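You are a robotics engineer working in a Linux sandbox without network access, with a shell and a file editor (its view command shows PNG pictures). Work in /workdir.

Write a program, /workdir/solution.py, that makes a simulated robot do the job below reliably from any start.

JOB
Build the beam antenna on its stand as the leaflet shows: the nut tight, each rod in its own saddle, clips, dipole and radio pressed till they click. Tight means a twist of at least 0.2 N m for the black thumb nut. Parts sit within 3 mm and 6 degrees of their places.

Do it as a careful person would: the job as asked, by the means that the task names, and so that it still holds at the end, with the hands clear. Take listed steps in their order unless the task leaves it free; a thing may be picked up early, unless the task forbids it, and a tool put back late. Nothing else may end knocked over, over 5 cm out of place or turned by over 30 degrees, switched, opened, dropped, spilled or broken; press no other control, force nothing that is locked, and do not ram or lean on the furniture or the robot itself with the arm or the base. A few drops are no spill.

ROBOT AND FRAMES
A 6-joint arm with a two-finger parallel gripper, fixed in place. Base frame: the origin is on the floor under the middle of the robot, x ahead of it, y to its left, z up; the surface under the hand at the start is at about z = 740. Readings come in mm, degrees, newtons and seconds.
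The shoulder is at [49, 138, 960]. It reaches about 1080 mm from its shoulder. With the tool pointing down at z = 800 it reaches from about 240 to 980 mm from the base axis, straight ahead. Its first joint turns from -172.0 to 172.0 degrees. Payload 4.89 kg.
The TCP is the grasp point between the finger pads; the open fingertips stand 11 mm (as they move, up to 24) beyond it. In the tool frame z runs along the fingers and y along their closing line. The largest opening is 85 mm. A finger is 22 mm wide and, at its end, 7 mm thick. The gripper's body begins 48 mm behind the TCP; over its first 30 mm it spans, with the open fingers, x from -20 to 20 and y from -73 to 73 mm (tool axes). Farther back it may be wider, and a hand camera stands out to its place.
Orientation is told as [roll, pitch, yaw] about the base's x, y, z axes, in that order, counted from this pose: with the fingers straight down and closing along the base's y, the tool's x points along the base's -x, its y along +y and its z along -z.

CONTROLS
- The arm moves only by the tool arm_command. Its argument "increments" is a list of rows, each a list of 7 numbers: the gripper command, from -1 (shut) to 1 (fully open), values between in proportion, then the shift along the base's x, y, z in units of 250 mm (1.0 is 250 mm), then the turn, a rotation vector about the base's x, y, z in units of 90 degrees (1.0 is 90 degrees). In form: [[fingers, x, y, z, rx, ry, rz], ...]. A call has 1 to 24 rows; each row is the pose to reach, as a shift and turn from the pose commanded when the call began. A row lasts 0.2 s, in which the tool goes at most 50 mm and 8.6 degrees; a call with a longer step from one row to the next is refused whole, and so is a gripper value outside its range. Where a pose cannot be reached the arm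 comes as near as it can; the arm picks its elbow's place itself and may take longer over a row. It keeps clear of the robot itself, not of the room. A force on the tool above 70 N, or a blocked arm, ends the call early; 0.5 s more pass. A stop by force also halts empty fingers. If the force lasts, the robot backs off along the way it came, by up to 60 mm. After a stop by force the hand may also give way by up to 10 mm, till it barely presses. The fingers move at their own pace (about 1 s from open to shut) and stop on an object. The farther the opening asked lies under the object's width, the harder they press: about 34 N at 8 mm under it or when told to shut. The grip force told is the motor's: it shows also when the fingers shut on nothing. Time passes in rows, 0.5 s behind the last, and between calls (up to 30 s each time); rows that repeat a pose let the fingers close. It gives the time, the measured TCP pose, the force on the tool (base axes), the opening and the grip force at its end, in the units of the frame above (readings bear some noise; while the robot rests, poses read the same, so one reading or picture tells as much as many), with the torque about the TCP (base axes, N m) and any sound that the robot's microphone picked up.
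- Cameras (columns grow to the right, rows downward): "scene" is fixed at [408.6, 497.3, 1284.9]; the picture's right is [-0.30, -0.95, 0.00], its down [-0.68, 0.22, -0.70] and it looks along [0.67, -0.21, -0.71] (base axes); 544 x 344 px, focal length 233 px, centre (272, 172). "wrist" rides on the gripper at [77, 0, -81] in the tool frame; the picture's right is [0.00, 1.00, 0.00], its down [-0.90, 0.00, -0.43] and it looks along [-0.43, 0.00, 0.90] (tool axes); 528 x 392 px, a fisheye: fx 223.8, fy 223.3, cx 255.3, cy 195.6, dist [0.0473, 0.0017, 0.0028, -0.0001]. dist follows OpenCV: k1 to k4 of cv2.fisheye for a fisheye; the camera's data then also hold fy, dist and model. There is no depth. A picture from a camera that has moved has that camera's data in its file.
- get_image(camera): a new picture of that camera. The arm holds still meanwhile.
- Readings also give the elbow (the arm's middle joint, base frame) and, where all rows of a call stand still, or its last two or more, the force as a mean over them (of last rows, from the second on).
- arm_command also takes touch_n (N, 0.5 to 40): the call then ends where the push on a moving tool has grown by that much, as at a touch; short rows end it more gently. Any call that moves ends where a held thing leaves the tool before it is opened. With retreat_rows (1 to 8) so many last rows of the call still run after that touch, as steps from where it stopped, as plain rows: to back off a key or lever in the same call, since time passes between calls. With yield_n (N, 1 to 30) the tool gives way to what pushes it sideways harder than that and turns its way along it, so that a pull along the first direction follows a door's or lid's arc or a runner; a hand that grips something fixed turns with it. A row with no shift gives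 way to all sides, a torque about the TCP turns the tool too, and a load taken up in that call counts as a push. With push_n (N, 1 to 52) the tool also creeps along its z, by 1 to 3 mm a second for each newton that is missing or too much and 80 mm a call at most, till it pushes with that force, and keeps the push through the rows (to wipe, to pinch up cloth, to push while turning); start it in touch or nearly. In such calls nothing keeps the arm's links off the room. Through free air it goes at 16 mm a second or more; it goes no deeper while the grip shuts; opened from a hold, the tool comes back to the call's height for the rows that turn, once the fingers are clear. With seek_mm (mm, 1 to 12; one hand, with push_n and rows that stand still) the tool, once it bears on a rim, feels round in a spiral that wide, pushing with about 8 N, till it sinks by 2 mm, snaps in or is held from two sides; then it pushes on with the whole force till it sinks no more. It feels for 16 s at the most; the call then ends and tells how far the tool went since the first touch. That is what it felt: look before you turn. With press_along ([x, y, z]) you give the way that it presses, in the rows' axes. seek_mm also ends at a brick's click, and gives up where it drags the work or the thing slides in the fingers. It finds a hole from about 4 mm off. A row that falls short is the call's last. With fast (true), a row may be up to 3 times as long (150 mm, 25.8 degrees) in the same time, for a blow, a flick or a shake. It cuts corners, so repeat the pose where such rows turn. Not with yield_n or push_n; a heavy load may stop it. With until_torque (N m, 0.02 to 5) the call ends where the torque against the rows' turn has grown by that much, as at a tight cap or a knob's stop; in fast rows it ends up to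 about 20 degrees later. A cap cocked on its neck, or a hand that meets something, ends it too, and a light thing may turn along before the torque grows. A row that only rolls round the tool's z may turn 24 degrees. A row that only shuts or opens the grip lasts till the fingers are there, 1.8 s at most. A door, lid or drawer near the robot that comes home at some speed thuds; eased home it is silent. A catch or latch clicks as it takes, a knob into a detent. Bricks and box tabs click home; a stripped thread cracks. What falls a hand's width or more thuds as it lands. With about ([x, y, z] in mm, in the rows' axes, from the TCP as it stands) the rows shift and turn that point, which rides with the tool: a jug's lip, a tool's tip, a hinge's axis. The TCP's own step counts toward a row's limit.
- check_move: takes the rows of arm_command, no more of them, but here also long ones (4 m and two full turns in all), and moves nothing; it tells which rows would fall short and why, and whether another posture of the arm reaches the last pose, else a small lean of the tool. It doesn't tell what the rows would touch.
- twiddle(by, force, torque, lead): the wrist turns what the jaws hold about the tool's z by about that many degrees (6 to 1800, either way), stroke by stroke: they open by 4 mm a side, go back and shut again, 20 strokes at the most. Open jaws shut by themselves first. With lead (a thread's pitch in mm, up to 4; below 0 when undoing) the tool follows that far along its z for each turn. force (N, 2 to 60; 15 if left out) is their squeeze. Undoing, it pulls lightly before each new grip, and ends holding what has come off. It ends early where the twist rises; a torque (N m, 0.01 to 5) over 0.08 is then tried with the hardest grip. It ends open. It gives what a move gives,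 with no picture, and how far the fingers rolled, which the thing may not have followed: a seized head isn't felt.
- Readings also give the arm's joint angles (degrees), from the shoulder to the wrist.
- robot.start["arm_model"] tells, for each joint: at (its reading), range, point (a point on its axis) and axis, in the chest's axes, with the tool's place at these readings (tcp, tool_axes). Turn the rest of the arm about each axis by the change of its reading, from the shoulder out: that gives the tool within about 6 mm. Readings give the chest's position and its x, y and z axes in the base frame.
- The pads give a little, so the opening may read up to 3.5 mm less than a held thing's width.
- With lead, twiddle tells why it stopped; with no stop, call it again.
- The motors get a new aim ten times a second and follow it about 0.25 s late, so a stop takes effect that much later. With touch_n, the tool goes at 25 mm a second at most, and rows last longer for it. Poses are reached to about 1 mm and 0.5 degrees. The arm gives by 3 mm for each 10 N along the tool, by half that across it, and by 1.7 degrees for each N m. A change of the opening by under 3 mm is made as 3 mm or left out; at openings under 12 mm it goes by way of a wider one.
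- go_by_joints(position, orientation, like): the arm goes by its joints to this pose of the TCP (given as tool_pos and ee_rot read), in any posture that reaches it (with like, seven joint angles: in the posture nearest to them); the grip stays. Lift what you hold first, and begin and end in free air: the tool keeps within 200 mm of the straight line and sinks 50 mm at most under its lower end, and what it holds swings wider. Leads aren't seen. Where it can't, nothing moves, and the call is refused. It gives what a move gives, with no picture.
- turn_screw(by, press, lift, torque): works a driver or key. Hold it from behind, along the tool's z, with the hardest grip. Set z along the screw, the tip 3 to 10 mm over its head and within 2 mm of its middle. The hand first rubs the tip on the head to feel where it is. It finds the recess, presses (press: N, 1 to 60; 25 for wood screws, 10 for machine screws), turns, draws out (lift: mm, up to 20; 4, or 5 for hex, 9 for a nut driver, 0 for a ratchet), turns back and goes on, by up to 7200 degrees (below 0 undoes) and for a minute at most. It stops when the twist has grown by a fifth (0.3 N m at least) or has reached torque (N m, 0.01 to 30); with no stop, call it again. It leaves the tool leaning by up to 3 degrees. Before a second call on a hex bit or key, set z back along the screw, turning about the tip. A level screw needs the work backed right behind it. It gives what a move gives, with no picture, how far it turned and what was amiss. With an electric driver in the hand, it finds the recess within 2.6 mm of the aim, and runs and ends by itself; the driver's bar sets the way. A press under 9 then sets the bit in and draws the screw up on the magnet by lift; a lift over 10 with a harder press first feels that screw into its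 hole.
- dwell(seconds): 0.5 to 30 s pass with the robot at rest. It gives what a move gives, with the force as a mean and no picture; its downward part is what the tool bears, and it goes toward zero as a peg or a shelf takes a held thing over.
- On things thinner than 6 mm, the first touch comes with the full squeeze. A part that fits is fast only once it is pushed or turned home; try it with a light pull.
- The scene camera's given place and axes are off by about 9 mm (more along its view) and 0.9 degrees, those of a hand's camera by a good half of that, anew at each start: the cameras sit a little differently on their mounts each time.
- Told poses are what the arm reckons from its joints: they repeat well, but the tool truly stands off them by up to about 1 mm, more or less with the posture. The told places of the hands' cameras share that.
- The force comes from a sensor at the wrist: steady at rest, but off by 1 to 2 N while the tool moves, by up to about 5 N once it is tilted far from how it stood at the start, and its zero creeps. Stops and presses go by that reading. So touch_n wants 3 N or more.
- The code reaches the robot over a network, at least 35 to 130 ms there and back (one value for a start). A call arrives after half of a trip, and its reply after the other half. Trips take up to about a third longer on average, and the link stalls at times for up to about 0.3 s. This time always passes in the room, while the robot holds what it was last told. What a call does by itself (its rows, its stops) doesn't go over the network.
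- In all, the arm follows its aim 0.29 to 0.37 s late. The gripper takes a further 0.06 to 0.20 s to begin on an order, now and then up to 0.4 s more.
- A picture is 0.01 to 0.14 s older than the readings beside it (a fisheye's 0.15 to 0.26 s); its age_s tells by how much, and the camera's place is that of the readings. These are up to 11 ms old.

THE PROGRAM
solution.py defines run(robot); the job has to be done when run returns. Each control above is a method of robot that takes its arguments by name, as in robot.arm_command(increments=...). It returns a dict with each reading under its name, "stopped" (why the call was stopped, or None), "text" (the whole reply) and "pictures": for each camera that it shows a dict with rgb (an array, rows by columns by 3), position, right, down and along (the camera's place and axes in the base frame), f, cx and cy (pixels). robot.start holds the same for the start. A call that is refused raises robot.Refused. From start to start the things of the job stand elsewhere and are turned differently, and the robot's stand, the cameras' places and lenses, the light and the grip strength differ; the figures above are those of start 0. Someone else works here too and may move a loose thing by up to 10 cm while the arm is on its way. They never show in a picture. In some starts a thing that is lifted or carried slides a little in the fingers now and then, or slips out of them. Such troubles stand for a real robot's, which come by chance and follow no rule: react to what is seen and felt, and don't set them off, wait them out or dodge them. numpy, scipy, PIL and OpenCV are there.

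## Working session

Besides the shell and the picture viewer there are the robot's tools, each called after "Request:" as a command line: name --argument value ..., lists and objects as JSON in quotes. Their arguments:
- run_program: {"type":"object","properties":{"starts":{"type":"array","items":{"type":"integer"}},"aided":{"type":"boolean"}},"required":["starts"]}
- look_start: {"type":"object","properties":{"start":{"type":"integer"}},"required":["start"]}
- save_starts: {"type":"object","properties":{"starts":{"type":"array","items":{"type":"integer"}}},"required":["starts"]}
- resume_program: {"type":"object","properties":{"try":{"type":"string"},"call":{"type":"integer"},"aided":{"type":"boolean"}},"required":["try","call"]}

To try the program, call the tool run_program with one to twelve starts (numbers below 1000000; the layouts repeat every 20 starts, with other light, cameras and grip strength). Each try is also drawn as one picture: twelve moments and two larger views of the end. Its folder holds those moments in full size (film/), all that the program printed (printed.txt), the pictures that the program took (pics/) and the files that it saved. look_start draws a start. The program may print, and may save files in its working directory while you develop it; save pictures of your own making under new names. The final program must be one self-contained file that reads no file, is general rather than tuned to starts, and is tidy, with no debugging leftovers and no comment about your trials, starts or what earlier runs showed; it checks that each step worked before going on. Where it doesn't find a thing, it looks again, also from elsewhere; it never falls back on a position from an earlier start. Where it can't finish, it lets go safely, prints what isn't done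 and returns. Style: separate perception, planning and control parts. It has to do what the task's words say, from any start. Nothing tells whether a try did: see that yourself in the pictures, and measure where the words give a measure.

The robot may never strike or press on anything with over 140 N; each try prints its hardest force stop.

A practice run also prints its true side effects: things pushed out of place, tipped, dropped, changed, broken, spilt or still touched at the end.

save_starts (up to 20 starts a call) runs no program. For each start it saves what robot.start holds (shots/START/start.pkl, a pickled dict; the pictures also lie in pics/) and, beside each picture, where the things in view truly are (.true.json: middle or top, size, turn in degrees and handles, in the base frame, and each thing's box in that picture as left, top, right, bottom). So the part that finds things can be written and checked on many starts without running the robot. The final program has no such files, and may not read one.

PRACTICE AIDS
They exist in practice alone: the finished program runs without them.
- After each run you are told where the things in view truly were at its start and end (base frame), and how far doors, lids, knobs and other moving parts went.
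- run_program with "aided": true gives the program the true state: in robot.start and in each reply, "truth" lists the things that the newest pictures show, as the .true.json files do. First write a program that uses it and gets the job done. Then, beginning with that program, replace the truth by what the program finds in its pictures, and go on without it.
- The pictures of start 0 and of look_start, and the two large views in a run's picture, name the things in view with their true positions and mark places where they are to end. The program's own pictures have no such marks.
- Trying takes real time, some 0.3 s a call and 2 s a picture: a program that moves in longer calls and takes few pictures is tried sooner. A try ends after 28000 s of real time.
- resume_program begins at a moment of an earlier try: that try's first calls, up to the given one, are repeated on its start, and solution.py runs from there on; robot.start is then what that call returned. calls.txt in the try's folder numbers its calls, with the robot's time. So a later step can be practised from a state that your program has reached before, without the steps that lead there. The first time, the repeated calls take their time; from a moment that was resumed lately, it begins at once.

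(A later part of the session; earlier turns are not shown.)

```bash
cd /workdir && cat src/52_planner.py src/60_arm.py src/62_survey.py
```

```text
# ----------------------------------------------------------------------------
# Planning: grips, paths and parking places.
# ----------------------------------------------------------------------------

@dataclass(frozen=True)
class Pinch:
    """A way to take a part: where, across which direction, and how low the fingertips may go."""
    point: tuple
    closing: float           # 0 closes along the part's y, 90 along its x
    width: float
    floor: float
    cost: float = 0.0

    def tool(self, flip, tilt):
        """The tool's pose in the part's frame, leaning by tilt about the closing line."""
        lean = math.radians(abs(tilt))
        bite = (self.point[2] - self.floor - 11 * math.sin(lean)) / math.cos(lean)
        return (shift(*self.point) @ turn(z=self.closing + flip) @ DOWN @ turn(y=tilt)
                @ shift(z=bite - finger_length(self.width)))


PINCHES = {
    BOOM: [Pinch((0, 0, 9), 0, 20, 3), Pinch((12, 0, 9), 0, 20, 3, 2), Pinch((-12, 0, 9), 0, 20, 3, 2)],
    NUT: [Pinch((0, 0, 9), 0, 28, 5)],
    CLIP: [Pinch((0, 0, 8), 0, 16, 5), Pinch((0, 0, 8), 90, 28, 4, 2)],
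    DIPOLE: [Pinch((0, 0, 11), 90, 34, 5)],
    RADIO: [Pinch((0, 0, 30), 0, 20, 20)],
    **{rod: [Pinch((0, y, 0), 90, 12, -4) for y in (23.5, -23.5)] for rod in RODS.values()},
}
TILTS = (0, 15, -15, 30, -30, 45, -45, 60, -60)
NUT_STROKE = 76.0            # longer strokes would sweep the fingers into the saddles


@dataclass
class Transfer:
    """How a part goes from where it lies to a goal."""
    pinch: Pinch
    grip: np.ndarray         # the tool in the part's frame
    source: np.ndarray       # the part's poses, each one of its lookalikes
    goal: np.ndarray
    opening: float           # the fingers' opening as they come in
    back: float              # the hand comes in along its axis from so far back


@lru_cache(maxsize=None)
def surface_points(solids):
    return np.vstack([solid.skin(3.0) for solid in solids])


class Clutter:
    """All that stands in the way, as points."""

    def __init__(self, things):
        self.points = np.vstack([apply(pose, surface_points(tuple(solids))) for solids, pose in things])

    def room(self, solids, poses, enough=12.0):
        """The least gap that solids leave to the clutter at these poses, up to `enough`."""
        middles = np.array([solid.pose[:3, 3] for solid in solids])
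        spans = np.array([np.abs(solid.pose[:3, :3]) @ solid.half for solid in solids]) + enough
        least = enough
        for pose in poses:
            local = apply(inverse(pose), self.points)
            local = local[((local > (middles - spans).min(0)) & (local < (middles + spans).max(0))).all(1)]
            for solid in solids if len(local) else ():
                least = min(least, solid.gap(local).min())
            if least < 0:
                break
        return least


def lowest(solids, pose):
    return min(solid.pose[2, 3] - np.abs(solid.pose[2, :3]) @ solid.half for solid in placed(solids, pose))


def backed(tool, length):
    return tool @ shift(z=-length)


class Planner:
    """Chooses grips and ways that the arm can manage without touching anything."""

    LOOK_BACK = 50.0         # the hand looks at a part from so far behind its grip
    LET_GO = 7.0             # it opens by so much to let go

    def __init__(self, reach):
        self.reach = reach
        self.shunned = []    # the tool's poses at which a grip has failed

    def hand_room(self, clutter, tool, width, opening):
        """The least gap round the hand as it comes in along its axis and shuts."""
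        if not (self.reach.allows(tool) and self.reach.allows(backed(tool, self.LOOK_BACK))):
            return -1.0
        leans_out = tool[:2, 2] @ unit(tool[:2, 3]) < -0.35    # towards the leaflet, which isn't mapped
        if leans_out or lowest(hand_solids(width), tool) < BENCH_Z + 1.5:
            return -1.0
        way = [backed(tool, length) for length in (0, 12, 25, self.LOOK_BACK)]
        room = clutter.room(hand_solids(opening), way)
        return min(room, clutter.room(hand_solids(width), [tool])) if room > 0 else room

    def awkwardness(self, tool):
        """Favours a wrist near its middle, which keeps the camera on the robot's side."""
        return (self.reach.posture(tool)[1] / 90) ** 2

    def _way_out(self, clutter, kind, tool, grip, opening):
        """How far the hand must draw back with a part till the way up is clear; None if it never is."""
        solids = hand_solids(opening) + placed(kind.solids, inverse(grip))
        for back in (self.LOOK_BACK, 80.0, 110.0, 140.0):
            door = backed(tool, back)
            way = [backed(tool, length) for length in np.arange(25, back, 15)]
            if not self.reach.allows(door) or clutter.room(solids, way) < 3:
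                return None
            if clutter.room(solids, [raised(door, height) for height in range(0, 100, 15)]) >= 5:
                return back
        return None

    def picks(self, kind, pose, clutter, tilts=(0,), least=2.0):
        """(cost, transfer without a goal) for each way to take a part that lies at a pose."""
        ways = []
        sources, flips = ([pose], (0, 180)) if kind.period else (lookalikes(kind, pose), (0,))
        for source, pinch, flip, tilt in itertools.product(sources, PINCHES[kind], flips, tilts):
            grip = pinch.tool(flip, tilt)
            tool = source @ grip
            for spare in (16.0, 9.0):
                opening = pinch.width + spare
                room = self.hand_room(clutter, tool, pinch.width, opening)
                back = room >= least and self._way_out(clutter, kind, tool, grip, opening)
                if back:
                    cost = (pinch.cost + abs(tilt) / 4 + self.awkwardness(tool) + 6 / room + 8 / spare
                            + 10 * sum(near(tool, old, 6, 10) for old in self.shunned))
                    ways.append((cost, Transfer(pinch, grip, source, None, opening, back)))
                    break
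        return sorted(ways, key=lambda way: way[0])

    def transfer(self, part, goals, clutter, tilts=(0,)):
        """The best way to bring a part to one of the goals, or None."""
        best, best_cost = None, math.inf
        for cost, way in self.picks(part.kind, part.pose, clutter, tilts):
            for goal in goals if cost < best_cost else ():
                tool = goal @ way.grip
                room = self.hand_room(clutter, tool, way.pinch.width, way.pinch.width + self.LET_GO)
                total = cost + self.awkwardness(tool) + 6 / max(room, 1e-3)
                descent = [raised(tool, height) for height in range(20, 100, 15)]
                if room >= 0.5 and total < best_cost and clutter.room(hand_solids(way.pinch.width), descent) > 2:
                    best, best_cost = replace(way, goal=goal), total
        return best

    def mounting(self, scene, part, tilts=TILTS[:3]):
        """The way to bring a part straight to its seat, with the hand upright if it can be; else None."""
        goals = lookalikes(part.kind, scene.goal(part))
        clutter = Clutter(scene.things([part]))
        if part.kind is NUT:
            return self.transfer(part, [scene.goal(part) @ turn(z=yaw + NUT_STROKE / 2) for yaw in (0, 180)], clutter)
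        return self.transfer(part, goals, clutter) or self.transfer(part, goals, clutter, tilts)

    def can_let_go(self, clutter, kind, tool, width):
        """Whether the hand may go to a pose with a part and open there; the nut it must hold straight."""
        straight = kind is not NUT or angle_between(tool[:3, 2], -UP) < 4
        return straight and self.hand_room(clutter, tool, width, width + self.LET_GO) >= 0

    def nut_grip(self, seat, yaw):
        """The tool's pose round the seated nut, turned by yaw from straight across the boom."""
        return min((seat @ turn(z=yaw) @ PINCHES[NUT][0].tool(flip, 0) for flip in (0, 180)), key=self.awkwardness)

    def pushing(self, scene, part, height):
        """The tool's pose with the shut fingertips on top of a seated part, or None."""
        clutter = Clutter(scene.things([part]))
        top = scene.goal(part) @ shift(z=height)
        for tilt in TILTS[:5]:
            tip = shift(11 * np.sign(-tilt), 0, finger_length(0))
            tools = [top @ turn(z=yaw) @ DOWN @ turn(y=tilt) @ inverse(tip) for yaw in (0, 90, 180, 270)]
            tools = [tool for tool in tools if self.hand_room(clutter, tool, 0.0, 0.0) >= 1]
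            if tools:
                return min(tools, key=self.awkwardness)
        return None

    def shut_in(self, scene):
        """The loose parts that couldn't be taken in their turn, with the earlier ones mounted."""
        found = []
        for turn_number, part in enumerate(scene.parts):
            if not part.mounted and part.pose is not None and part is not scene.boom:
                earlier = scene.parts[:turn_number]
                things = scene.things([part, *earlier]) + [(p.kind.solids, scene.goal(p)) for p in earlier]
                if not self.picks(part.kind, part.pose, Clutter(things), least=3.0):
                    found.append(part)
        return found

    def _free_places(self, scene, part):
        """Poses on the bare bench at which a part stays easy to take, the nearest first."""
        xy, room = scene.bench
        clutter = Clutter(scene.things([part]) + [(p.kind.solids, scene.goal(p)) for p in scene.parts])
        crowd = cKDTree(clutter.points[:, :2])
        rest = part.kind.rests[-1]
        outline = apply(rest, surface_points(tuple(part.kind.solids)))[::7]
        spots = xy[::4, ::4][room[::4, ::4] > 35]
        for spot in sorted(spots, key=lambda spot: np.linalg.norm(spot - part.pose[:2, 3])):
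            for yaw in yaw_of(part.pose) + np.array([0, 45, -45, 90]):
                pose = upright(*spot, BENCH_Z, yaw)
                points = apply(pose, outline)[:, :2]
                cells = np.clip(np.rint((points - xy[0, 0]) / scene.MAP_CELL).astype(int), 0, len(xy) - 1)
                if (room[cells[:, 1], cells[:, 0]].min() > 20 and crowd.query(points)[0].min() > 32
                        and self.picks(part.kind, pose @ rest, clutter, least=8.0)):
                    yield pose @ rest

    def parking(self, scene, part):
        """The way to bring a part to a free place on the bench, or None; the radio can't stand there."""
        if part.kind is RADIO:
            return None
        clutter = Clutter(scene.things([part]))
        ways = (self.transfer(part, lookalikes(part.kind, place), clutter, TILTS)
                for place in itertools.islice(self._free_places(scene, part), 0, 60, 6))
        return next(filter(None, ways), None)

    def route(self, start, end, solids, clutter):
        """Corners of a way up, across and down on which the solids, riding on the tool, keep clear."""
        for height in np.arange(max(start[2, 3], end[2, 3]), BENCH_Z + 330, 12.0):
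            over_start, over_end = (raised(pose, height - pose[2, 3]) for pose in (start, end))
            across = self.reach.line(over_start, over_end, 14.0, 6.0)
            if lowest(solids, over_start) > BENCH_Z + 12 and clutter.room(solids, across) >= 12:
                break
        return over_start, over_end, end


# ----------------------------------------------------------------------------
# Control: moving the arm.
# ----------------------------------------------------------------------------

class Setback(Exception):
    """A step didn't go as planned; it may be tried again."""


def tool_pose(reply):
    pose = shift(*reply["tool_pos"])
    pose[:3, :3] = Rotation.from_euler("xyz", reply["ee_rot"], degrees=True).as_matrix()
    return pose @ DOWN


class Arm:
    """The robot's controls in terms of poses."""

    ROWS = 20
    GIVE = 0.3               # mm that the arm gives for each newton along the tool

    def __init__(self, robot, mount):
        self.robot, self.mount = robot, mount
        self.reach = Reach(robot.start)
        self.asked_opening = FULL_OPENING
        self.clicks = 0
        self._note(robot.start)
        self.aim = self.pose     # the pose that the motors were last given

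    def _note(self, reply):
        self.pose, self.opening = tool_pose(reply), reply["width"]
        self.force = np.array(reply["contact_force"], float)
        self.stop = reply.get("stopped") or ""
        heard = [line for line in reply.get("text", "").splitlines() if line.startswith("heard")]
        self.clicks += any("snap" in line or "click" in line for line in heard)

    def _call(self, control, **arguments):
        try:
            reply = control(**arguments)
        except self.robot.Refused as refusal:
            raise Setback(f"a move was refused ({refusal})") from refusal
        self._note(reply)
        if not self.stop and "out of reach" in reply["text"]:
            self.stop = "out of reach"

    def _row(self, pose, opening):
        rotation = untwist(pose @ inverse(self.aim))[3:]
        fingers = float(np.clip(2 * opening / FULL_OPENING - 1, -1, 1))
        return [fingers, *((pose - self.aim)[:3, 3] / 250).tolist(), *(rotation / 90).tolist()]

    def follow(self, poses, openings=None, **options):
        """Runs through poses, a row each; tells whether nothing stopped the arm."""
        steps = list(zip(poses, openings or [self.asked_opening] * len(poses)))
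        for first in range(0, len(steps), self.ROWS):
            batch = steps[first:first + self.ROWS]
            self._call(self.robot.arm_command, increments=[self._row(*step) for step in batch], **options)
            self.aim, self.asked_opening = batch[-1]
            if self.stop:
                self.aim = self.pose
                return False
        return True

    def _legs(self, corners, step, turn_step):
        return [pose for start, end in zip((self.aim, *corners), corners)
                for pose in self.reach.line(start, end, step, turn_step)]

    def travel(self, *corners, pace=36.0):
        """Goes through free air by straight legs."""
        poses = self._legs(corners, pace, 7.0)
        arrived = self.follow(poses + poses[-1:] * 2) and near(self.pose, self.aim, 4.0, 2.0)
        trust = 0.3 if near(self.pose, self.aim, 1.2, 0.8) else 1.0
        self.aim = self.aim @ twist(trust * untwist(inverse(self.aim) @ self.pose))
        if not arrived:
            raise Setback(self.stop or "the arm didn't get where it was sent")

    def feel(self, *corners, force=5.0, pace=4.0):
        """Goes slowly by straight legs; tells whether it touched something on the way."""
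        return not self.follow(self._legs(corners, pace, 3.0), touch_n=force)

    def set_opening(self, opening):
        self.follow([self.aim], [opening])

    def press(self, force, rows=6, **options):
        """Pushes straight down with a force."""
        if self.follow([self.aim] * rows, push_n=force, press_along=[0.0, 0.0, -1.0], **options):
            self.aim = raised(self.aim, (self.pose - self.aim)[2, 3] - self.GIVE * self.force[2])

    def rolling(self, angle, sink=0.0):
        """Rows that roll the tool about its own axis, as it sinks along it."""
        count = math.ceil(abs(angle) / 20)
        return [self.aim @ upright(0, 0, sink * k / count, angle * k / count) for k in range(1, count + 1)]

    def twiddle(self, **options):
        self._call(self.robot.twiddle, **options)
        self.aim, self.asked_opening = self.pose, self.opening

    def look(self):
        picture = self.robot.get_image(camera="wrist")["pictures"]["wrist"]
        return View(picture, self.mount, self.pose, self.opening)


# ----------------------------------------------------------------------------
# Control: carrying the camera about.
# ----------------------------------------------------------------------------

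OVERVIEW_Z = BENCH_Z + 310
SWEEP = ((570, 0), (570, 400), (780, 330), (780, 0), (440, 220), (640, -220), (600, 580), (860, 170))
CALIBRATION = ((-90, 210, 80), (-90, 120, 0), (0, 120, 0), (90, 120, 0), (90, 210, 80), (0, 230, -110))


class Surveyor:
    """Takes the pictures from which the scene is known."""

    def __init__(self, arm, scene):
        self.arm, self.scene = arm, scene
        self.rounds = 0

    def look_from(self, x, y, z, yaw=0.0):
        """Looks down from as near to a place as the arm reaches."""
        arm = self.arm
        spots = (hand_at(x * share, y * share, z, yaw) for share in np.arange(1.0, 0.5, -0.02))
        target = next(filter(arm.reach.allows, spots), hand_at(*SWEEP[0], z))
        height = max(z, arm.aim[2, 3])
        arm.travel(*(raised(pose, height - pose[2, 3]) for pose in (arm.aim, target)), target, pace=45)
        return arm.look()

    def _viewpoints(self):
        """Places to look from: round the last known place of a lost part, then over the whole bench."""
        close = [spot + offset for spot in self.scene.lost_at for offset in ((-90, -90), (-90, 90), (40, 0))]
        offset = 45 * np.array([math.sin(2 * self.rounds), math.sin(3 * self.rounds)])
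        return [*close, *(SWEEP + offset)]

    def survey(self):
        """Looks over the bench till the stand and all loose parts are found, or all of it is seen."""
        scene, overviews, searched = self.scene, [], 0
        viewpoints = self._viewpoints()
        self.rounds += 1
        for spot in viewpoints:
            overviews.append(self.look_from(*spot, OVERVIEW_Z))
            if scene.stand is None and len(overviews) >= 4:
                self._calibrate(overviews)
            if scene.stand is not None and len(overviews) >= 2:
                scene.search(overviews[searched:], overviews)
                searched = len(overviews)
                if not scene.missing():
                    break
        if scene.stand is None:
            raise Setback("the stand isn't to be seen")
        if scene.bench is None:
            scene.map_bench(overviews)
        if scene.missing():
            scene.mirages.clear()

    def _calibrate(self, overviews):
        """Looks at the stand from several sides and heights, to learn its place and the camera's."""
        sightings = [(view, find_stand(view, view.tool[:2, 3], 380)) for view in overviews]
        sightings = [(view, pose) for view, pose in sightings if pose is not None]
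        if not sightings:
            return
        views = [view for view, _ in sightings]
        stand = fit_mount(views, [pose for _, pose in sightings]).pose
        for yaw, height, aside in CALIBRATION:
            self.arm.travel(hand_at(*stand[:2, 3], BENCH_Z + height, yaw) @ shift(-35, aside), pace=45)
            view = self.arm.look()
            pose = find_stand(view, stand[:2, 3], 80)
            if pose is not None:
                poses = [stand] * len(views) + [pose]
                views.append(view)
                stand = fit_mount(views, poses).pose
        if len(views) >= 5:
            self.scene.stand = toward_pin(views, stand)

    def antenna_views(self):
        """Pictures from above both halves of the boom."""
        places = apply(self.scene.goal(self.scene.boom), [(-95, 0, 0), (95, 0, 0)])
        return [self.look_from(x - 50, y, BENCH_Z + 200) for x, y, _ in places]
```

```bash
cd /workdir && cat src/64_hand.py src/70_job.py hooks.py dev.py
```

```text
# ----------------------------------------------------------------------------
# Control: taking, carrying and letting go.
# ----------------------------------------------------------------------------

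class Hand:
    """The gripper and what it holds."""

    def __init__(self, arm, scene, planner):
        self.arm, self.scene, self.planner = arm, scene, planner
        self.part = None     # the part in the hand,
        self.held = None     # its pose in the tool frame,
        self.width = None    # its width between the fingers,
        self.refuge = None   # and a pose at which it can be set down

    def clutter(self):
        return Clutter(self.scene.things([self.part]))

    def tool_for(self, pose):
        """The tool's pose that brings the held part to a pose."""
        return pose @ inverse(self.held)

    def gap(self, pose):
        """How far the held part stands above a pose."""
        return (self.arm.pose @ self.held - pose)[2, 3]

    def grips(self):
        return self.arm.opening > self.arm.asked_opening + 2.5 and "left the tool" not in self.arm.stop

    def go(self, target):
        """Takes the hand, with what it holds, to a pose by a clear way."""
        solids = hand_solids(self.arm.opening)
        if self.part:
            solids += placed(self.part.kind.solids, self.held)
        self.arm.travel(*self.planner.route(self.arm.aim, target, solids, self.clutter()))

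    def pick(self, part, way, refuge=None):
        """Takes a part up, after a last look at it."""
        arm, scene = self.arm, self.scene
        part.pose = way.source
        planned = way.source @ way.grip
        arm.set_opening(way.opening)
        self.go(backed(planned, way.back))
        trouble = self._grasp(part, way)
        if trouble:
            arm.set_opening(way.opening)
            arm.travel(backed(planned, way.back), pace=15)
            self.planner.shunned.append(planned)
            scene.lose(part, way.source)
            raise Setback(f"the {part.kind.name} {trouble}")
        tool = part.pose @ way.grip
        miss = (inverse(tool) @ arm.pose)[:3, 3] * (1, 0, 1)
        self.part, self.held, self.width = part, inverse(way.grip @ shift(*miss)), way.pinch.width
        self.refuge = part.pose if refuge is None else refuge
        if arm.feel(backed(arm.aim, 16), force=12) or not self.grips():
            raise Setback(f"the {part.kind.name} didn't come up")
        if angle_between(tool[:3, 2], -UP) > 5:
            arm.travel(backed(tool, way.back), pace=15)

    def _grasp(self, part, way):
        """Shuts the fingers on a part; tells what went wrong, if anything."""
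        arm = self.arm
        if way.back > Planner.LOOK_BACK:
            arm.travel(backed(part.pose @ way.grip, Planner.LOOK_BACK), pace=15)
        if not self.scene.refit(arm.look(), part):
            self.scene.mirages.append((part.kind, part.pose))
            return "isn't where it was seen"
        tool = part.pose @ way.grip
        if arm.feel(backed(tool, 25), tool):
            return "can't be reached: something is in the way"
        arm.set_opening(way.pinch.width - 10)
        return "isn't between the fingers" if abs(arm.opening - way.pinch.width + 1.0) > 3.0 else None

    def look_at_held(self):
        """Takes a picture and notes from it how the part now sits between the fingers."""
        view = self.arm.look()
        fit = fit_held(view, self.part.kind, self.held)
        if not (self.grips() and fit.good(0.45, 10)):
            raise Setback(f"the {self.part.kind.name} doesn't sit right in the fingers")
        self.held = fit.pose
        return view

    def let_go(self, pose):
        arm = self.arm
        self.part.pose, self.part = pose, None
        arm.set_opening(self.width + Planner.LET_GO)
        arm.travel(backed(arm.aim, 12), backed(arm.aim, Planner.LOOK_BACK), pace=15)

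    def set_down(self):
        """Puts the held part on its refuge."""
        self.go(raised(self.tool_for(self.refuge), 20))
        fit = fit_held(self.arm.look(), self.part.kind, self.held)
        if fit.good(0.45, 10):
            self.held = fit.pose
        self.arm.travel(raised(self.tool_for(self.refuge), 12), pace=5)
        self.arm.feel(raised(self.tool_for(self.refuge), -3), force=3, pace=2)
        if not self.grips():
            raise Setback(f"the {self.part.kind.name} slipped out")
        self.let_go(self.refuge)

    def empty(self):
        """After a setback: sets down what the hand still holds, or notes that it has lost it."""
        if not self.part:
            return
        self.arm.set_opening(self.width - 10)
        if self.grips():
            self.set_down()
        else:
            self.scene.lose(self.part, self.arm.pose)
            self.part = None


# ----------------------------------------------------------------------------
# Control: the job.
# ----------------------------------------------------------------------------

@dataclass(frozen=True)
class Joint:
    """How a part goes on to its seat; the heights are over the seat."""
    meets: float             # here it first meets the stud, pegs or hole
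    entered: float           # below this, they have entered
    snap_top: float = 0.0    # for a part that clicks home: the height of its top


JOINTS = {BOOM: Joint(24.0, 3.0), NUT: Joint(8.0, 6.4), CLIP: Joint(7.0, 3.8, 13.0),
          DIPOLE: Joint(7.0, 4.0, DIPOLE_Z), RADIO: Joint(9.0, 5.5, 42.0),
          **{rod: Joint(12.0, 3.0) for rod in RODS.values()}}
NUT_PITCH = 1.0
NUT_STROKES = 60
NUT_TORQUE = 0.35
SETBACKS = 14


class Builder:
    """Puts the parts together in the leaflet's order."""

    def __init__(self, robot):
        self.arm = Arm(robot, Mount())
        self.scene = Scene()
        self.planner = Planner(self.arm.reach)
        self.surveyor = Surveyor(self.arm, self.scene)
        self.hand = Hand(self.arm, self.scene, self.planner)

    def build(self):
        for _ in range(SETBACKS):
            try:
                self.hand.empty()
                self._work()
                break
            except Setback as setback:
                print(f"Setback: {setback}.")
        self._stand_clear()
        undone = [part.kind.name for part in self.scene.parts if not part.fast]
        print("Not done: " + ", ".join(undone) + "." if undone else "The antenna is built.")

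    def _work(self):
        """Does whatever is still to be done."""
        scene = self.scene
        if scene.missing():
            self.surveyor.survey()
        for part in self.planner.shut_in(scene):
            self._park(part)
        for part in scene.parts:
            if part.pose is None:
                raise Setback(f"the {part.kind.name} isn't to be seen")
            if not part.mounted:
                self._mount(part)
            if not part.fast:
                self._tighten(part) if part.kind is NUT else self._push_home(part)
        self._inspect(scene.parts[1:])

    def _stand_clear(self):
        try:
            self.hand.empty()
            self.arm.travel(raised(self.arm.aim, max(OVERVIEW_Z - self.arm.aim[2, 3], 0)))
        except Setback as setback:
            print(f"Setback: {setback}.")

    def _inspect(self, parts):
        """Makes sure from above that parts sit on their seats."""
        views = self.surveyor.antenna_views()
        astray = [part for part in parts if not self.scene.seated(views, part)]
        for part in astray:
            self.scene.lose(part, part.pose)
        if astray:
            raise Setback(f"the {astray[0].kind.name} isn't on its seat")

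    def _park(self, part):
        """Moves a part, if there is a way, to where it can be taken from above when its turn comes."""
        way = self.planner.parking(self.scene, part)
        if way:
            self.hand.pick(part, way, refuge=way.goal)
            self.hand.set_down()

    def _mount(self, part):
        """Brings a part to its seat and, if it is one that clicks, presses it home."""
        hand, joint = self.hand, JOINTS[part.kind]
        way = self.planner.mounting(self.scene, part)
        if way is None:
            self._park(part)
            way = self.planner.mounting(self.scene, part, TILTS)
        if way is None:
            self.scene.lose(part, part.pose)
            raise Setback(f"the {part.kind.name} can't be brought to its seat")
        hand.pick(part, way)
        clicks = self.arm.clicks
        if not any(self._lower(way.goal, joint) for _ in range(3)):
            raise Setback(f"the {part.kind.name} doesn't go on to its seat")
        rests = way.goal
        if part.kind is NUT:
            rests = raised(way.goal, hand.gap(way.goal))
            self.arm.press(4, rows=4)
            self.arm.follow(self.arm.rolling(NUT_STROKE), until_torque=0.1)
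        elif joint.snap_top:
            self._press((18, 25, 31), clicks, self.arm.pose[2, 3] - hand.gap(way.goal) - 2.5)
        part.mounted = True
        part.fast = self.arm.clicks > clicks if joint.snap_top else part.kind is not NUT
        hand.let_go(rests)
        self._check(part)

    def _check(self, part):
        """Makes sure by a picture, or else by more of them, that a part sits on its seat."""
        view = self.arm.look()
        if not self.scene.seated([view], part):
            self._inspect([part])
        elif part.kind in (BOOM, NUT):
            self.scene.refit_boom([view])

    def _lower(self, goal, joint):
        """Lines the held part up and lowers it; tells whether its stud, pegs or pin have entered."""
        arm, hand = self.arm, self.hand
        hand.go(hand.tool_for(raised(goal, joint.meets + 12)))
        view = hand.look_at_held()
        goal = self.scene.sighted_goal(view, hand.part, goal, hand.held)
        tool = hand.tool_for(goal)
        if not self.planner.can_let_go(hand.clutter(), hand.part.kind, tool, hand.width):
            raise Setback(f"the {hand.part.kind.name} has slid too far in the fingers")
        arm.travel(raised(tool, joint.meets + 3), pace=5)
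        touched = arm.feel(raised(tool, -3), force=4, pace=2)
        if touched and hand.grips() and hand.gap(goal) > joint.entered and hand.part.kind not in RODS.values():
            arm.press(8, seek_mm=3)
        if not hand.grips():
            raise Setback(f"the {hand.part.kind.name} slipped out")
        return touched and hand.gap(goal) <= joint.entered

    def _press(self, forces, clicks, floor):
        """Presses harder and harder till a click is heard, or the hand has sunk to a floor."""
        arm = self.arm
        for force in forces:
            if arm.clicks > clicks or arm.pose[2, 3] < floor:
                break
            arm.press(force, rows=8)
        arm.press(1.5, rows=5)

    def _push_home(self, part):
        """Presses a part that hasn't clicked yet with the tips of the shut fingers."""
        arm, joint = self.arm, JOINTS[part.kind]
        tool = self.planner.pushing(self.scene, part, joint.snap_top)
        if tool is None:
            raise Setback(f"the {part.kind.name} can't be pressed")
        arm.set_opening(0.0)
        self.hand.go(raised(tool, joint.meets + 6))
        clicks = arm.clicks
        if arm.feel(raised(tool, -2), force=4, pace=2):
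            self._press((25, 36, 46), clicks, tool[2, 3] - 2.5)
        home = arm.clicks > clicks or abs(arm.pose[2, 3] - tool[2, 3]) < 1.0
        arm.travel(raised(tool, 30), pace=15)
        arm.set_opening(FULL_OPENING / 2)
        self._check(part)
        if not home:
            raise Setback(f"the {part.kind.name} doesn't click")
        part.fast = True

    def _tighten(self, nut):
        """Runs the nut down in short strokes with a light grip, then tightens it."""
        arm, seat = self.arm, self.scene.goal(nut)
        width = PINCHES[NUT][0].width
        start = self.planner.nut_grip(seat, NUT_STROKE / 2)
        height = (nut.pose - seat)[2, 3]
        lead = NUT_PITCH * NUT_STROKE / 360
        arm.set_opening(width + 6)
        self.hand.go(raised(start, height + 22))
        idle = arm.force
        if arm.feel(raised(start, height)):
            raise Setback("the fingers don't get round the nut")
        for _ in range(NUT_STROKES):
            resists = "torque" in arm.stop
            back = [arm.aim, *arm.rolling(wrap(heading(arm.aim) - heading(start))), raised(start, height)]
            arm.follow(back + back[-1:], [width + 6] * len(back) + [width - 5])
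            if resists:
                arm.twiddle(by=NUT_STROKE, lead=NUT_PITCH, force=25, torque=NUT_TORQUE)
                nut.fast = "torque" in arm.stop
                if nut.fast:
                    break
            else:
                arm.follow(arm.rolling(NUT_STROKE, lead), until_torque=0.08)
                start = shift(*np.clip(0.05 * (arm.force - idle)[:2], -0.3, 0.3)) @ start
            height = max(height - lead, 0.0)
            nut.pose = raised(seat, height)
        arm.set_opening(width + 6)
        arm.travel(backed(arm.aim, 12), backed(arm.aim, Planner.LOOK_BACK), pace=15)
        if not nut.fast:
            raise Setback("the nut doesn't get tight")
        nut.pose = seat
        self._check(nut)


def run(robot):
    Builder(robot).build()

# ---- dev hooks ----
import pickle as _pk, time as _tm, sys as _sys, base64 as _b64, zlib as _zl, traceback as _tb
np.set_printoptions(suppress=True,linewidth=200,precision=2)
_LOG=open('log.txt','w')
_N=[0,0]; _T0=_tm.process_time()
def log(*a): print(f'[{_N[0]} v{_N[1]} {_tm.process_time()-_T0:.0f}s]',*a,file=_LOG,flush=True)
def P(pose): return None if pose is None else np.r_[pose[:3,3],yaw_of(pose),angle_between(pose[:3,2],UP)].round(2)
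def H(pose): return np.r_[pose[:3,3],heading(pose),angle_between(pose[:3,2],-UP)].round(2)
class _Spy:
    def __init__(s,r): s.r=r; s.start=r.start; s.Refused=r.Refused
    def __getattr__(s,n):
        def f(**k):
            r=getattr(s.r,n)(**k); _N[0]+=1
            if n=='get_image': s.img=r; return r
            k2={a:b for a,b in k.items() if a not in('increments','press_along')}
            extra=[l for l in r['text'].split('\n') if not l.startswith(('time','tool_pos','ee_rot','contact_f','torque','width','gripper_f','joint','elbow','chest','mean force'))]
            if 'tool_pos' in r: log('   ',n[:7],len(k.get('increments',[])),k2 or '',H(tool_pose(r)),'F',np.array(r['contact_force']),'T',np.array(r['torque']),'w',r['width'],'t',r['time'],*extra)
            else: log(n,r['text'])
            return r
        return f
def _wrap(cls,name,before=None,after=None):
    old=getattr(cls,name) if cls else globals()[name]
    def f(*a,**k):
        x=before(*a,**k) if before else None
        r=old(*a,**k)
        if after: after(r,x,*a,**k)
        return r
    setattr(cls,name,f) if cls else globals().__setitem__(name,f)
_ai=Arm.__init__
Arm.__init__=lambda s,robot,mount: _ai(s,_Spy(robot),mount)
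def _looked(v,x,s):
    _N[1]+=1; v.n=_N[1]
    _pk.dump(dict(pic=s.robot.img['pictures']['wrist'],tool=v.tool,opening=s.opening,error=s.mount.error.copy(),truth=s.robot.img.get('truth')),open(f'v{_N[1]:03d}.pkl','wb'))
_wrap(Arm,'look',after=_looked)
_LAST=[None]
_wrap(None,'refine_pose',after=lambda r,*a,**k:_LAST.__setitem__(0,r))
def _sh(): return '%.2f/%d'%(_LAST[0].share,_LAST[0].count)
_wrap(None,'fit_held',after=lambda r,x,v,kind,held:log('held',untwist(inverse(held)@r.pose),'%.2f/%d'%(r.share,r.count)))
_wrap(Scene,'refit',lambda s,v,p:p.pose,lambda r,x,s,v,p:log('refit',r,P(p.pose),'was',P(x),_sh()))
_wrap(Scene,'seated',after=lambda r,x,s,v,p:log('seated',p.kind.name,r,untwist(inverse(p.pose)@_LAST[0].pose),_sh()))
_wrap(Scene,'refit_boom',after=lambda r,x,s,v:log('boom now',P(s.boom.pose),_sh()))
_wrap(Scene,'sighted_goal',after=lambda r,x,s,v,p,g,h:log('sighted',(r-g)[:3,3],round(wrap(yaw_of(r)-yaw_of(g)),2),_sh()))
_wrap(Hand,'gap',after=lambda r,x,s,g:log('gap %.2f'%r))
_wrap(Surveyor,'survey',lambda s:(log('SURVEY'),s.scene.missing())[1],lambda r,x,s:[log('found',p.kind.name,P(p.pose)) for p in x])
_wrap(Surveyor,'_calibrate',after=lambda r,x,s,o:log('calib',s.arm.mount.error,P(s.scene.stand)))
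_si=Setback.__init__
def _sinit(s,m): _si(s,m); log('SETBACK',m)
Setback.__init__=_sinit
def save_state(b):
    sc=b.scene
    d=dict(error=b.arm.mount.error,told=b.arm.mount._told[:12],stand=sc.stand,parts=[(p.pose,p.mounted,p.fast) for p in sc.parts],fix={k:v[1] for k,v in sc.fixtures.items()},
           fingers=b.arm.asked_opening,aim=b.arm.aim,bench=None if sc.bench is None else (sc.bench[0][0,0],np.minimum(sc.bench[1],60).astype(np.uint8)))
    open(f'state_{_N[0]}.txt','w').write(_b64.b64encode(_zl.compress(_pk.dumps(d))).decode())
def load_state(b,txt,n=0):
    d=_pk.loads(_zl.decompress(_b64.b64decode(txt))); sc=b.scene; _N[0]=n
    b.arm.mount.error=d['error']; b.arm.mount._told=d['told']; sc.stand=d['stand']
    for p,(q,m,*f) in zip(sc.parts,d['parts']): p.pose,p.mounted,p.fast=q,m,(f or [m])[0]
    sc.fixtures={k:({'rest':ROD_REST,'holder':HOLDER}[k],v) for k,v in d['fix'].items()}
    b.arm.asked_opening=d['fingers']; b.arm.aim=d['aim']
    if d.get('bench'):
        o,room=d['bench']; st=np.arange(len(room))*sc.MAP_CELL; sc.bench=np.stack(np.meshgrid(o[0]+st,o[1]+st),-1),room.astype(float)
for _n in ('_mount','_park','_tighten','_push_home'):
    _wrap(Builder,_n,lambda b,p,_n=_n:(log(_n[1:].upper(),p.kind.name,P(p.pose)),save_state(b)))
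_wrap(Hand,'pick',lambda s,p,w,refuge=None:log('way',w.pinch.point,w.pinch.closing,'open',w.opening,'back',w.back,H(w.source@w.grip),'>',H(w.goal@w.grip)))
import pickle,sys,glob,os
for f in sorted(glob.glob('/workdir/src/[0-9]*.py')): exec(compile(open(f).read(),f,'exec'))
R0=np.diag([-1.,1,-1])
def tp(r):
    T=shift(*r['tool_pos']); T[:3,:3]=Rotation.from_euler('xyz',r['ee_rot'],degrees=True).as_matrix()@R0; return T
def overlay(view,items,scale=3,box=None,gam=.6,edges=True):
    im=(255*np.clip(view.rgb/255,0,1)**gam).astype(np.uint8)[:,:,::-1]
    outs=[Outline(view,s,p,2) for s,p in items]; outs=[o for o in outs if o.count]
    if box is None:
        px=np.vstack([o.pixels for o in outs]) if outs else np.array([[100,100],[400,300]]); lo=np.maximum(px.min(0)-10,0).astype(int); hi=(px.max(0)+10).astype(int); box=(*lo,*hi)
    im=cv2.resize(im[box[1]:box[3],box[0]:box[2]],None,fx=scale,fy=scale,interpolation=cv2.INTER_CUBIC)
    for o in outs:
        f,s=o.edges(1.5)
        for p,ff,ss in zip(o.pixels,f,s):
            q=((p-box[:2]+.5)*scale-.5)
            cv2.circle(im,(int(round(q[0])),int(round(q[1]))),1,(0,255,0) if ss>.5 and abs(ff)<.9 else (0,0,255),-1)
    return im
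def tile(ims,width=1700,name='/workdir/tmp/a.png'):
    rows=[];row=[];w=0
    for im in ims:
        if row and w+im.shape[1]>width: rows.append(row);row=[];w=0
        row.append(im);w+=im.shape[1]+3
    rows.append(row); out=np.zeros((sum(max(i.shape[0] for i in r)+3 for r in rows),max(sum(i.shape[1]+3 for i in r) for r in rows),3),np.uint8); y=0
    for r in rows:
        x=0
        for im in r: out[y:y+im.shape[0],x:x+im.shape[1]]=im; x+=im.shape[1]+3
        y+=max(i.shape[0] for i in r)+3
    cv2.imwrite(name,out)
def fitdims(views,build,dims,free,pose,freedom,mount=False,iters=8):
    dims=dict(dims)
    for it in range(iters):
        reach=3 if it<3 else 1.5
        A=[];F=[];S=[]
        sol=build(dims)
        for v in views:
            o=Outline(v,sol,pose,reach)
            if not o.count: continue
            f,s=o.edges(reach)
            own=np.argmin([np.abs(x.gap(o.points))+(0 if x.look else 9)+(o.looks!=x.look)*5 for x in sol],0)
            cols=[];base=o.points.copy()
            for k in free:
                d2=dict(dims);d2[k]+=.05;s2=build(d2);P=base.copy()
                for i,(a,b) in enumerate(zip(sol,s2)):
                    m=own==i
                    if m.any(): P[m]=apply(b.pose,apply(inverse(a.pose),base[m])*(b.half+1e-9)/(a.half+1e-9))
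                o.points=P; cols.append(o.across(pose)/.05); o.points=base
            A.append(np.c_[o.slopes(pose),o.mount_slopes(pose),np.ones(o.count),np.array(cols).T.reshape(o.count,-1)]);F.append(f);S.append(s)
        A=np.vstack(A);F=np.hstack(F);S=np.hstack(S)
        pr=1/np.r_[np.maximum(freedom,1e-3),[10 if mount else 1e-3]*6,.3,[2]*len(free)]**2; st=np.zeros(A.shape[1])
        for _ in range(5):
            w=edge_weights(F-A@st,S,reach/2)/.5**2; H=(A.T*w)@A+np.diag(pr); st=np.linalg.solve(H,(A.T*w)@F)
        pose=pose@twist(st[:6]); views[0].mount.error=views[0].mount.error+st[6:12]
        for k,x in zip(free,st[13:]): dims[k]+=x
    sd=np.sqrt(np.diag(np.linalg.inv(H))); r=(F-A@st)[S>.5]
    print('pose',untwist(pose).round(2),'mount',views[0].mount.error.round(2),sd[6:12].round(2) if mount else '','bias %.2f'%st[12],'mad %.2f'%np.median(abs(r)),len(r),len(F))
    print('  ',' '.join(f'{k}={dims[k]:.2f}({s:.2f})' for k,s in zip(free,sd[13:])))
    return dims,pose
NAMES={'boom':'antenna boom','nut':'black thumb nut','clip':'orange rod clip','dipole':'white dipole block','radio':'teal link radio','leaflet':'leaflet','stand':'x',**{c+' rod':c+' antenna rod' for c in RODS}}
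np.set_printoptions(suppress=True,linewidth=200,precision=2)
def LV(run,n,mount=None):
    d=pickle.load(open(glob.glob(f'/workdir/runs/{run}*/v{n:03d}.pkl')[0],'rb'))
    m=Mount(); m.error=d['error']; v=View(d['pic'],m,d['tool'],d['opening']); v.truth=d['truth']
    if mount is not None: v.mount=mount
    return v
def P(pose): return np.r_[pose[:3,3],yaw_of(pose),angle_between(pose[:3,2],UP)].round(2)
def H(pose): return np.r_[pose[:3,3],heading(pose),angle_between(pose[:3,2],-UP)].round(2)
def show(run,ns,box=(150,130,370,330),scale=2.5,gam=.7):
    ims=[]
    for n in ns:
        v=LV(run,n); im=(255*np.clip(v.rgb/255,0,1)**gam).astype(np.uint8)[box[1]:box[3],box[0]:box[2],::-1]
        im=cv2.resize(im,None,fx=scale,fy=scale,interpolation=cv2.INTER_CUBIC); cv2.putText(im,str(n),(3,18),0,.7,(0,255,255),2); ims.append(im)
    tile(ims)
```

```bash
cd /workdir && for s in 21 29 31 23; do echo == $s; grep -n "SETBACK\|MOUNT\|PARK\|TIGHTEN\|PUSH_HOME\|SURVEY\|boom now" runs/015_start$s*/log.txt | cut -c1-200 | head -40; done
```

```text
== 21
1:[0 v0 0s] SURVEY
28:[22 v11 20s] PARK clip [560.13 303.56 740.17  89.53   0.  ]
43:[35 v13 21s] PARK clip [558.18 539.66 740.09 100.56   0.  ]
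57:[47 v15 23s] PARK clip [540.46 447.96 740.06  81.13   0.  ]
71:[59 v17 24s] PARK clip [596.3  596.31 740.1  100.67   0.  ]
80:[66 v18 26s] SETBACK stopped in row 4: the held thing left the tool; the commanded pose is now the measured one
82:[67 v18 26s] SURVEY
87:[72 v20 29s] PARK clip [591.91 586.91 740.07 100.58   0.  ]
103:[86 v22 30s] MOUNT boom [765.46 380.67 740.35 -92.47   0.  ]
122:[100 v25 32s] boom now [620.13 439.39 795.04 -89.88   0.  ] 0.83/265
123:[100 v25 32s] MOUNT nut [550.33 192.68 740.15   0.     0.  ]
144:[115 v28 34s] boom now [619.68 439.16 794.97 -89.95   0.  ] 0.79/181
145:[115 v28 34s] TIGHTEN nut [620.13 439.39 814.92 -51.88   0.  ]
210:[179 v29 35s] boom now [619.84 439.06 795.06 -89.92   0.  ] 0.83/283
211:[179 v29 35s] MOUNT red rod [654.02 143.44 760.16  90.45   0.  ]
229:[192 v32 35s] MOUNT yellow rod [653.27 251.37 760.41  90.42   0.  ]
238:[199 v33 36s] SETBACK stopped in row 6: the held thing left the tool; the commanded pose is now the measured one
240:[200 v33 36s] SURVEY
244:[204 v35 39s] PARK yellow rod [658.24 250.14 759.61  90.31   0.  ]
245:[204 v35 50s] MOUNT yellow rod [658.24 250.14 759.61  90.31   0.  ]
246:[204 v35 51s] PARK yellow rod [658.24 250.14 759.61  90.31   0.  ]
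247:[204 v35 60s] SETBACK the yellow rod can't be brought to its seat
248:[204 v35 60s] SURVEY
252:[208 v37 63s] PARK yellow rod [658.09 250.2  759.77  90.39   0.  ]
253:[208 v37 74s] MOUNT yellow rod [658.09 250.2  759.77  90.39   0.  ]
254:[208 v37 74s] PARK yellow rod [658.09 250.2  759.77  90.39   0.  ]
255:[208 v37 86s] SETBACK the yellow rod can't be brought to its seat
256:[208 v37 86s] SURVEY
260:[212 v39 88s] PARK yellow rod [658.04 250.19 759.69  90.41   0.  ]
261:[212 v39 100s] MOUNT yellow rod [658.04 250.19 759.69  90.41   0.  ]
262:[212 v39 101s] PARK yellow rod [658.04 250.19 759.69  90.41   0.  ]
263:[212 v39 110s] SETBACK the yellow rod can't be brought to its seat
264:[212 v39 110s] SURVEY
268:[216 v41 113s] PARK yellow rod [658.36 250.23 759.74  90.4    0.  ]
269:[216 v41 123s] MOUNT yellow rod [658.36 250.23 759.74  90.4    0.  ]
270:[216 v41 124s] PARK yellow rod [658.36 250.23 759.74  90.4    0.  ]
271:[216 v41 133s] SETBACK the yellow rod can't be brought to its seat
272:[216 v41 133s] SURVEY
276:[220 v43 136s] PARK yellow rod [658.4  250.41 759.72  90.38   0.  ]
277:[220 v43 145s] MOUNT yellow rod [658.4  250.41 759.72  90.38   0.  ]
== 29
1:[0 v0 0s] SURVEY
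27:[20 v10 26s] PARK nut [779.42 348.64 740.13   0.     0.  ]
41:[32 v12 33s] PARK yellow rod [696.13 286.72 759.87 101.33   0.  ]
55:[44 v14 35s] PARK clip [696.65 367.64 740.1   74.03   0.  ]
69:[56 v16 36s] PARK clip [708.82 551.36 740.02  83.23   0.  ]
83:[68 v18 38s] MOUNT boom [876.59 433.28 739.92 -82.06   0.  ]
102:[82 v21 39s] boom now [770.59 440.82 794.95 -90.16   0.  ] 0.73/298
103:[82 v21 39s] MOUNT nut [838.17 236.17 740.     0.     0.  ]
110:[87 v22 40s] SETBACK the nut isn't where it was seen
111:[87 v22 40s] SURVEY
115:[91 v24 43s] MOUNT nut [824.91 182.42 739.95   0.     0.  ]
136:[106 v27 45s] boom now [770.44 440.24 794.87 -90.13   0.  ] 0.89/179
137:[106 v27 45s] TIGHTEN nut [770.59 440.82 814.96 -52.16   0.  ]
202:[170 v28 46s] boom now [770.66 440.31 794.85 -90.11   0.  ] 0.95/180
203:[170 v28 46s] MOUNT red rod [717.6  180.97 759.91 101.33   0.  ]
217:[181 v30 47s] SETBACK the red rod slipped out
219:[182 v30 47s] SURVEY
233:[205 v41 65s] SETBACK the red rod isn't to be seen
234:[205 v41 65s] SURVEY
248:[228 v52 84s] SETBACK the red rod isn't to be seen
249:[228 v52 84s] SURVEY
263:[251 v63 102s] SETBACK the red rod isn't to be seen
264:[251 v63 102s] SURVEY
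278:[274 v74 119s] SETBACK the red rod isn't to be seen
279:[274 v74 119s] SURVEY
293:[297 v85 137s] SETBACK the red rod isn't to be seen
294:[297 v85 137s] SURVEY
308:[320 v96 155s] SETBACK the red rod isn't to be seen
309:[320 v96 155s] SURVEY
323:[343 v107 173s] SETBACK the red rod isn't to be seen
324:[343 v107 173s] SURVEY
338:[366 v118 190s] SETBACK the red rod isn't to be seen
339:[366 v118 190s] SURVEY
353:[389 v129 207s] SETBACK the red rod isn't to be seen
354:[389 v129 207s] SURVEY
368:[412 v140 227s] SETBACK the red rod isn't to be seen
369:[412 v140 227s] SURVEY
383:[435 v151 243s] SETBACK the red rod isn't to be seen
384:[435 v151 243s] SURVEY
398:[458 v162 261s] SETBACK the red rod isn't to be seen
== 31
1:[0 v0 0s] SURVEY
27:[20 v10 19s] PARK nut [696.1  221.16 740.16   0.     0.  ]
34:[25 v11 24s] SETBACK the nut isn't where it was seen
35:[25 v11 24s] SURVEY
39:[29 v13 26s] PARK clip [582.34 297.77 740.09 125.2    0.  ]
53:[41 v15 28s] PARK clip [611.21 245.56 740.17  77.76   0.  ]
68:[54 v17 29s] PARK clip [644.75 469.55 740.   123.31   0.  ]
83:[67 v19 31s] PARK clip [599.71 497.25 739.98  72.82   0.  ]
97:[79 v21 32s] PARK clip [607.5  412.78 740.08  71.51   0.  ]
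111:[91 v23 34s] MOUNT boom [769.18 244.66 740.09 -83.66   0.  ]
129:[104 v26 35s] boom now [670.21 340.05 795.05 -89.94   0.  ] 0.87/259
130:[104 v26 35s] MOUNT nut [628.32 160.78 740.05   0.     0.  ]
151:[119 v29 37s] boom now [670.28 339.7  794.98 -89.91   0.  ] 0.83/177
152:[119 v29 37s] TIGHTEN nut [670.21 340.05 815.03 -51.94   0.  ]
217:[183 v30 38s] boom now [670.57 339.8  795.   -89.97   0.  ] 0.91/256
218:[183 v30 38s] MOUNT red rod [604.61 -11.82 759.64 122.89   0.  ]
237:[197 v33 39s] MOUNT yellow rod [546.09  79.26 759.51 122.82   0.  ]
255:[210 v36 40s] MOUNT green rod [624.32 -42.04 759.65 122.83   0.  ]
273:[223 v39 41s] MOUNT blue rod [565.92  48.87 759.55 122.78   0.  ]
291:[236 v42 43s] MOUNT purple rod [585.19  18.49 759.72 122.84   0.  ]
309:[249 v45 44s] MOUNT clip [530.15 328.1  740.   125.2    0.  ]
331:[265 v48 44s] MOUNT clip [546.15 248.1  740.    77.76   0.  ]
353:[281 v51 45s] MOUNT clip [546.15 456.1  740.   168.31   0.  ]
375:[297 v54 46s] MOUNT clip [546.15 520.1  740.    72.82   0.  ]
398:[314 v57 47s] MOUNT clip [546.15 392.1  740.    71.51   0.  ]
420:[330 v60 48s] MOUNT dipole [875.49  -8.13 740.17  88.83   0.  ]
442:[346 v63 49s] MOUNT radio [863.87  78.94 757.31   0.     0.  ]
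451:[353 v64 50s] SETBACK stopped in row 15: the held thing left the tool; the commanded pose is now the measured one
453:[354 v64 50s] SURVEY
467:[377 v75 52s] SETBACK the radio isn't to be seen
468:[377 v75 52s] SURVEY
482:[400 v86 55s] SETBACK the radio isn't to be seen
483:[400 v86 55s] SURVEY
497:[423 v97 57s] SETBACK the radio isn't to be seen
498:[423 v97 57s] SURVEY
512:[446 v108 59s] SETBACK the radio isn't to be seen
513:[446 v108 59s] SURVEY
527:[469 v119 62s] SETBACK the radio isn't to be seen
528:[469 v119 62s] SURVEY
542:[492 v130 65s] SETBACK the radio isn't to be seen
== 23
1:[0 v0 0s] SURVEY
27:[20 v10 22s] PARK clip [521.29 279.59 740.07  76.11   0.  ]
41:[32 v12 23s] PARK clip [538.13 209.61 739.97  89.06   0.  ]
55:[44 v14 25s] PARK clip [565.16 450.81 740.06  86.01   0.  ]
69:[56 v16 26s] PARK clip [536.24 384.43 740.05  63.39   0.  ]
83:[68 v18 27s] MOUNT boom [726.81 304.96 739.99 -91.21   0.  ]
102:[82 v21 29s] boom now [619.99 290.61 795.01 -91.4    0.  ] 0.87/198
103:[82 v21 29s] MOUNT nut [ 661.63 -178.74  739.97    0.      0.  ]
125:[98 v24 31s] boom now [619.95 290.29 795.   -91.32   0.  ] 0.84/170
126:[98 v24 31s] TIGHTEN nut [619.99 290.61 814.75 -53.4    0.  ]
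191:[162 v25 32s] boom now [620.13 290.29 794.98 -91.46   0.  ] 0.85/159
192:[162 v25 32s] MOUNT red rod [608.59 -25.73 759.49  89.2    0.  ]
210:[175 v28 33s] MOUNT yellow rod [609.9   82.53 759.75  89.14   0.  ]
228:[188 v31 34s] MOUNT green rod [607.62 -61.76 759.44  89.21   0.  ]
246:[201 v34 35s] MOUNT blue rod [609.54  46.35 759.56  89.3    0.  ]
264:[214 v37 35s] MOUNT purple rod [609.41  10.28 759.54  89.16   0.  ]
282:[227 v40 36s] MOUNT clip [479.94 214.83 740.    76.11   0.  ]
304:[243 v43 37s] MOUNT clip [511.94 150.83 740.    89.06   0.  ]
326:[259 v46 38s] MOUNT clip [475.19 374.86 740.    85.57   0.  ]
347:[274 v49 38s] MOUNT clip [495.94 454.83 740.    86.01   0.  ]
369:[290 v52 39s] MOUNT clip [799.94 390.83 740.    63.39   0.  ]
390:[305 v55 40s] MOUNT dipole [736.52  16.68 740.22 174.21   0.  ]
412:[321 v58 41s] MOUNT radio [834.82 -15.43 757.17   0.     0.  ]
```

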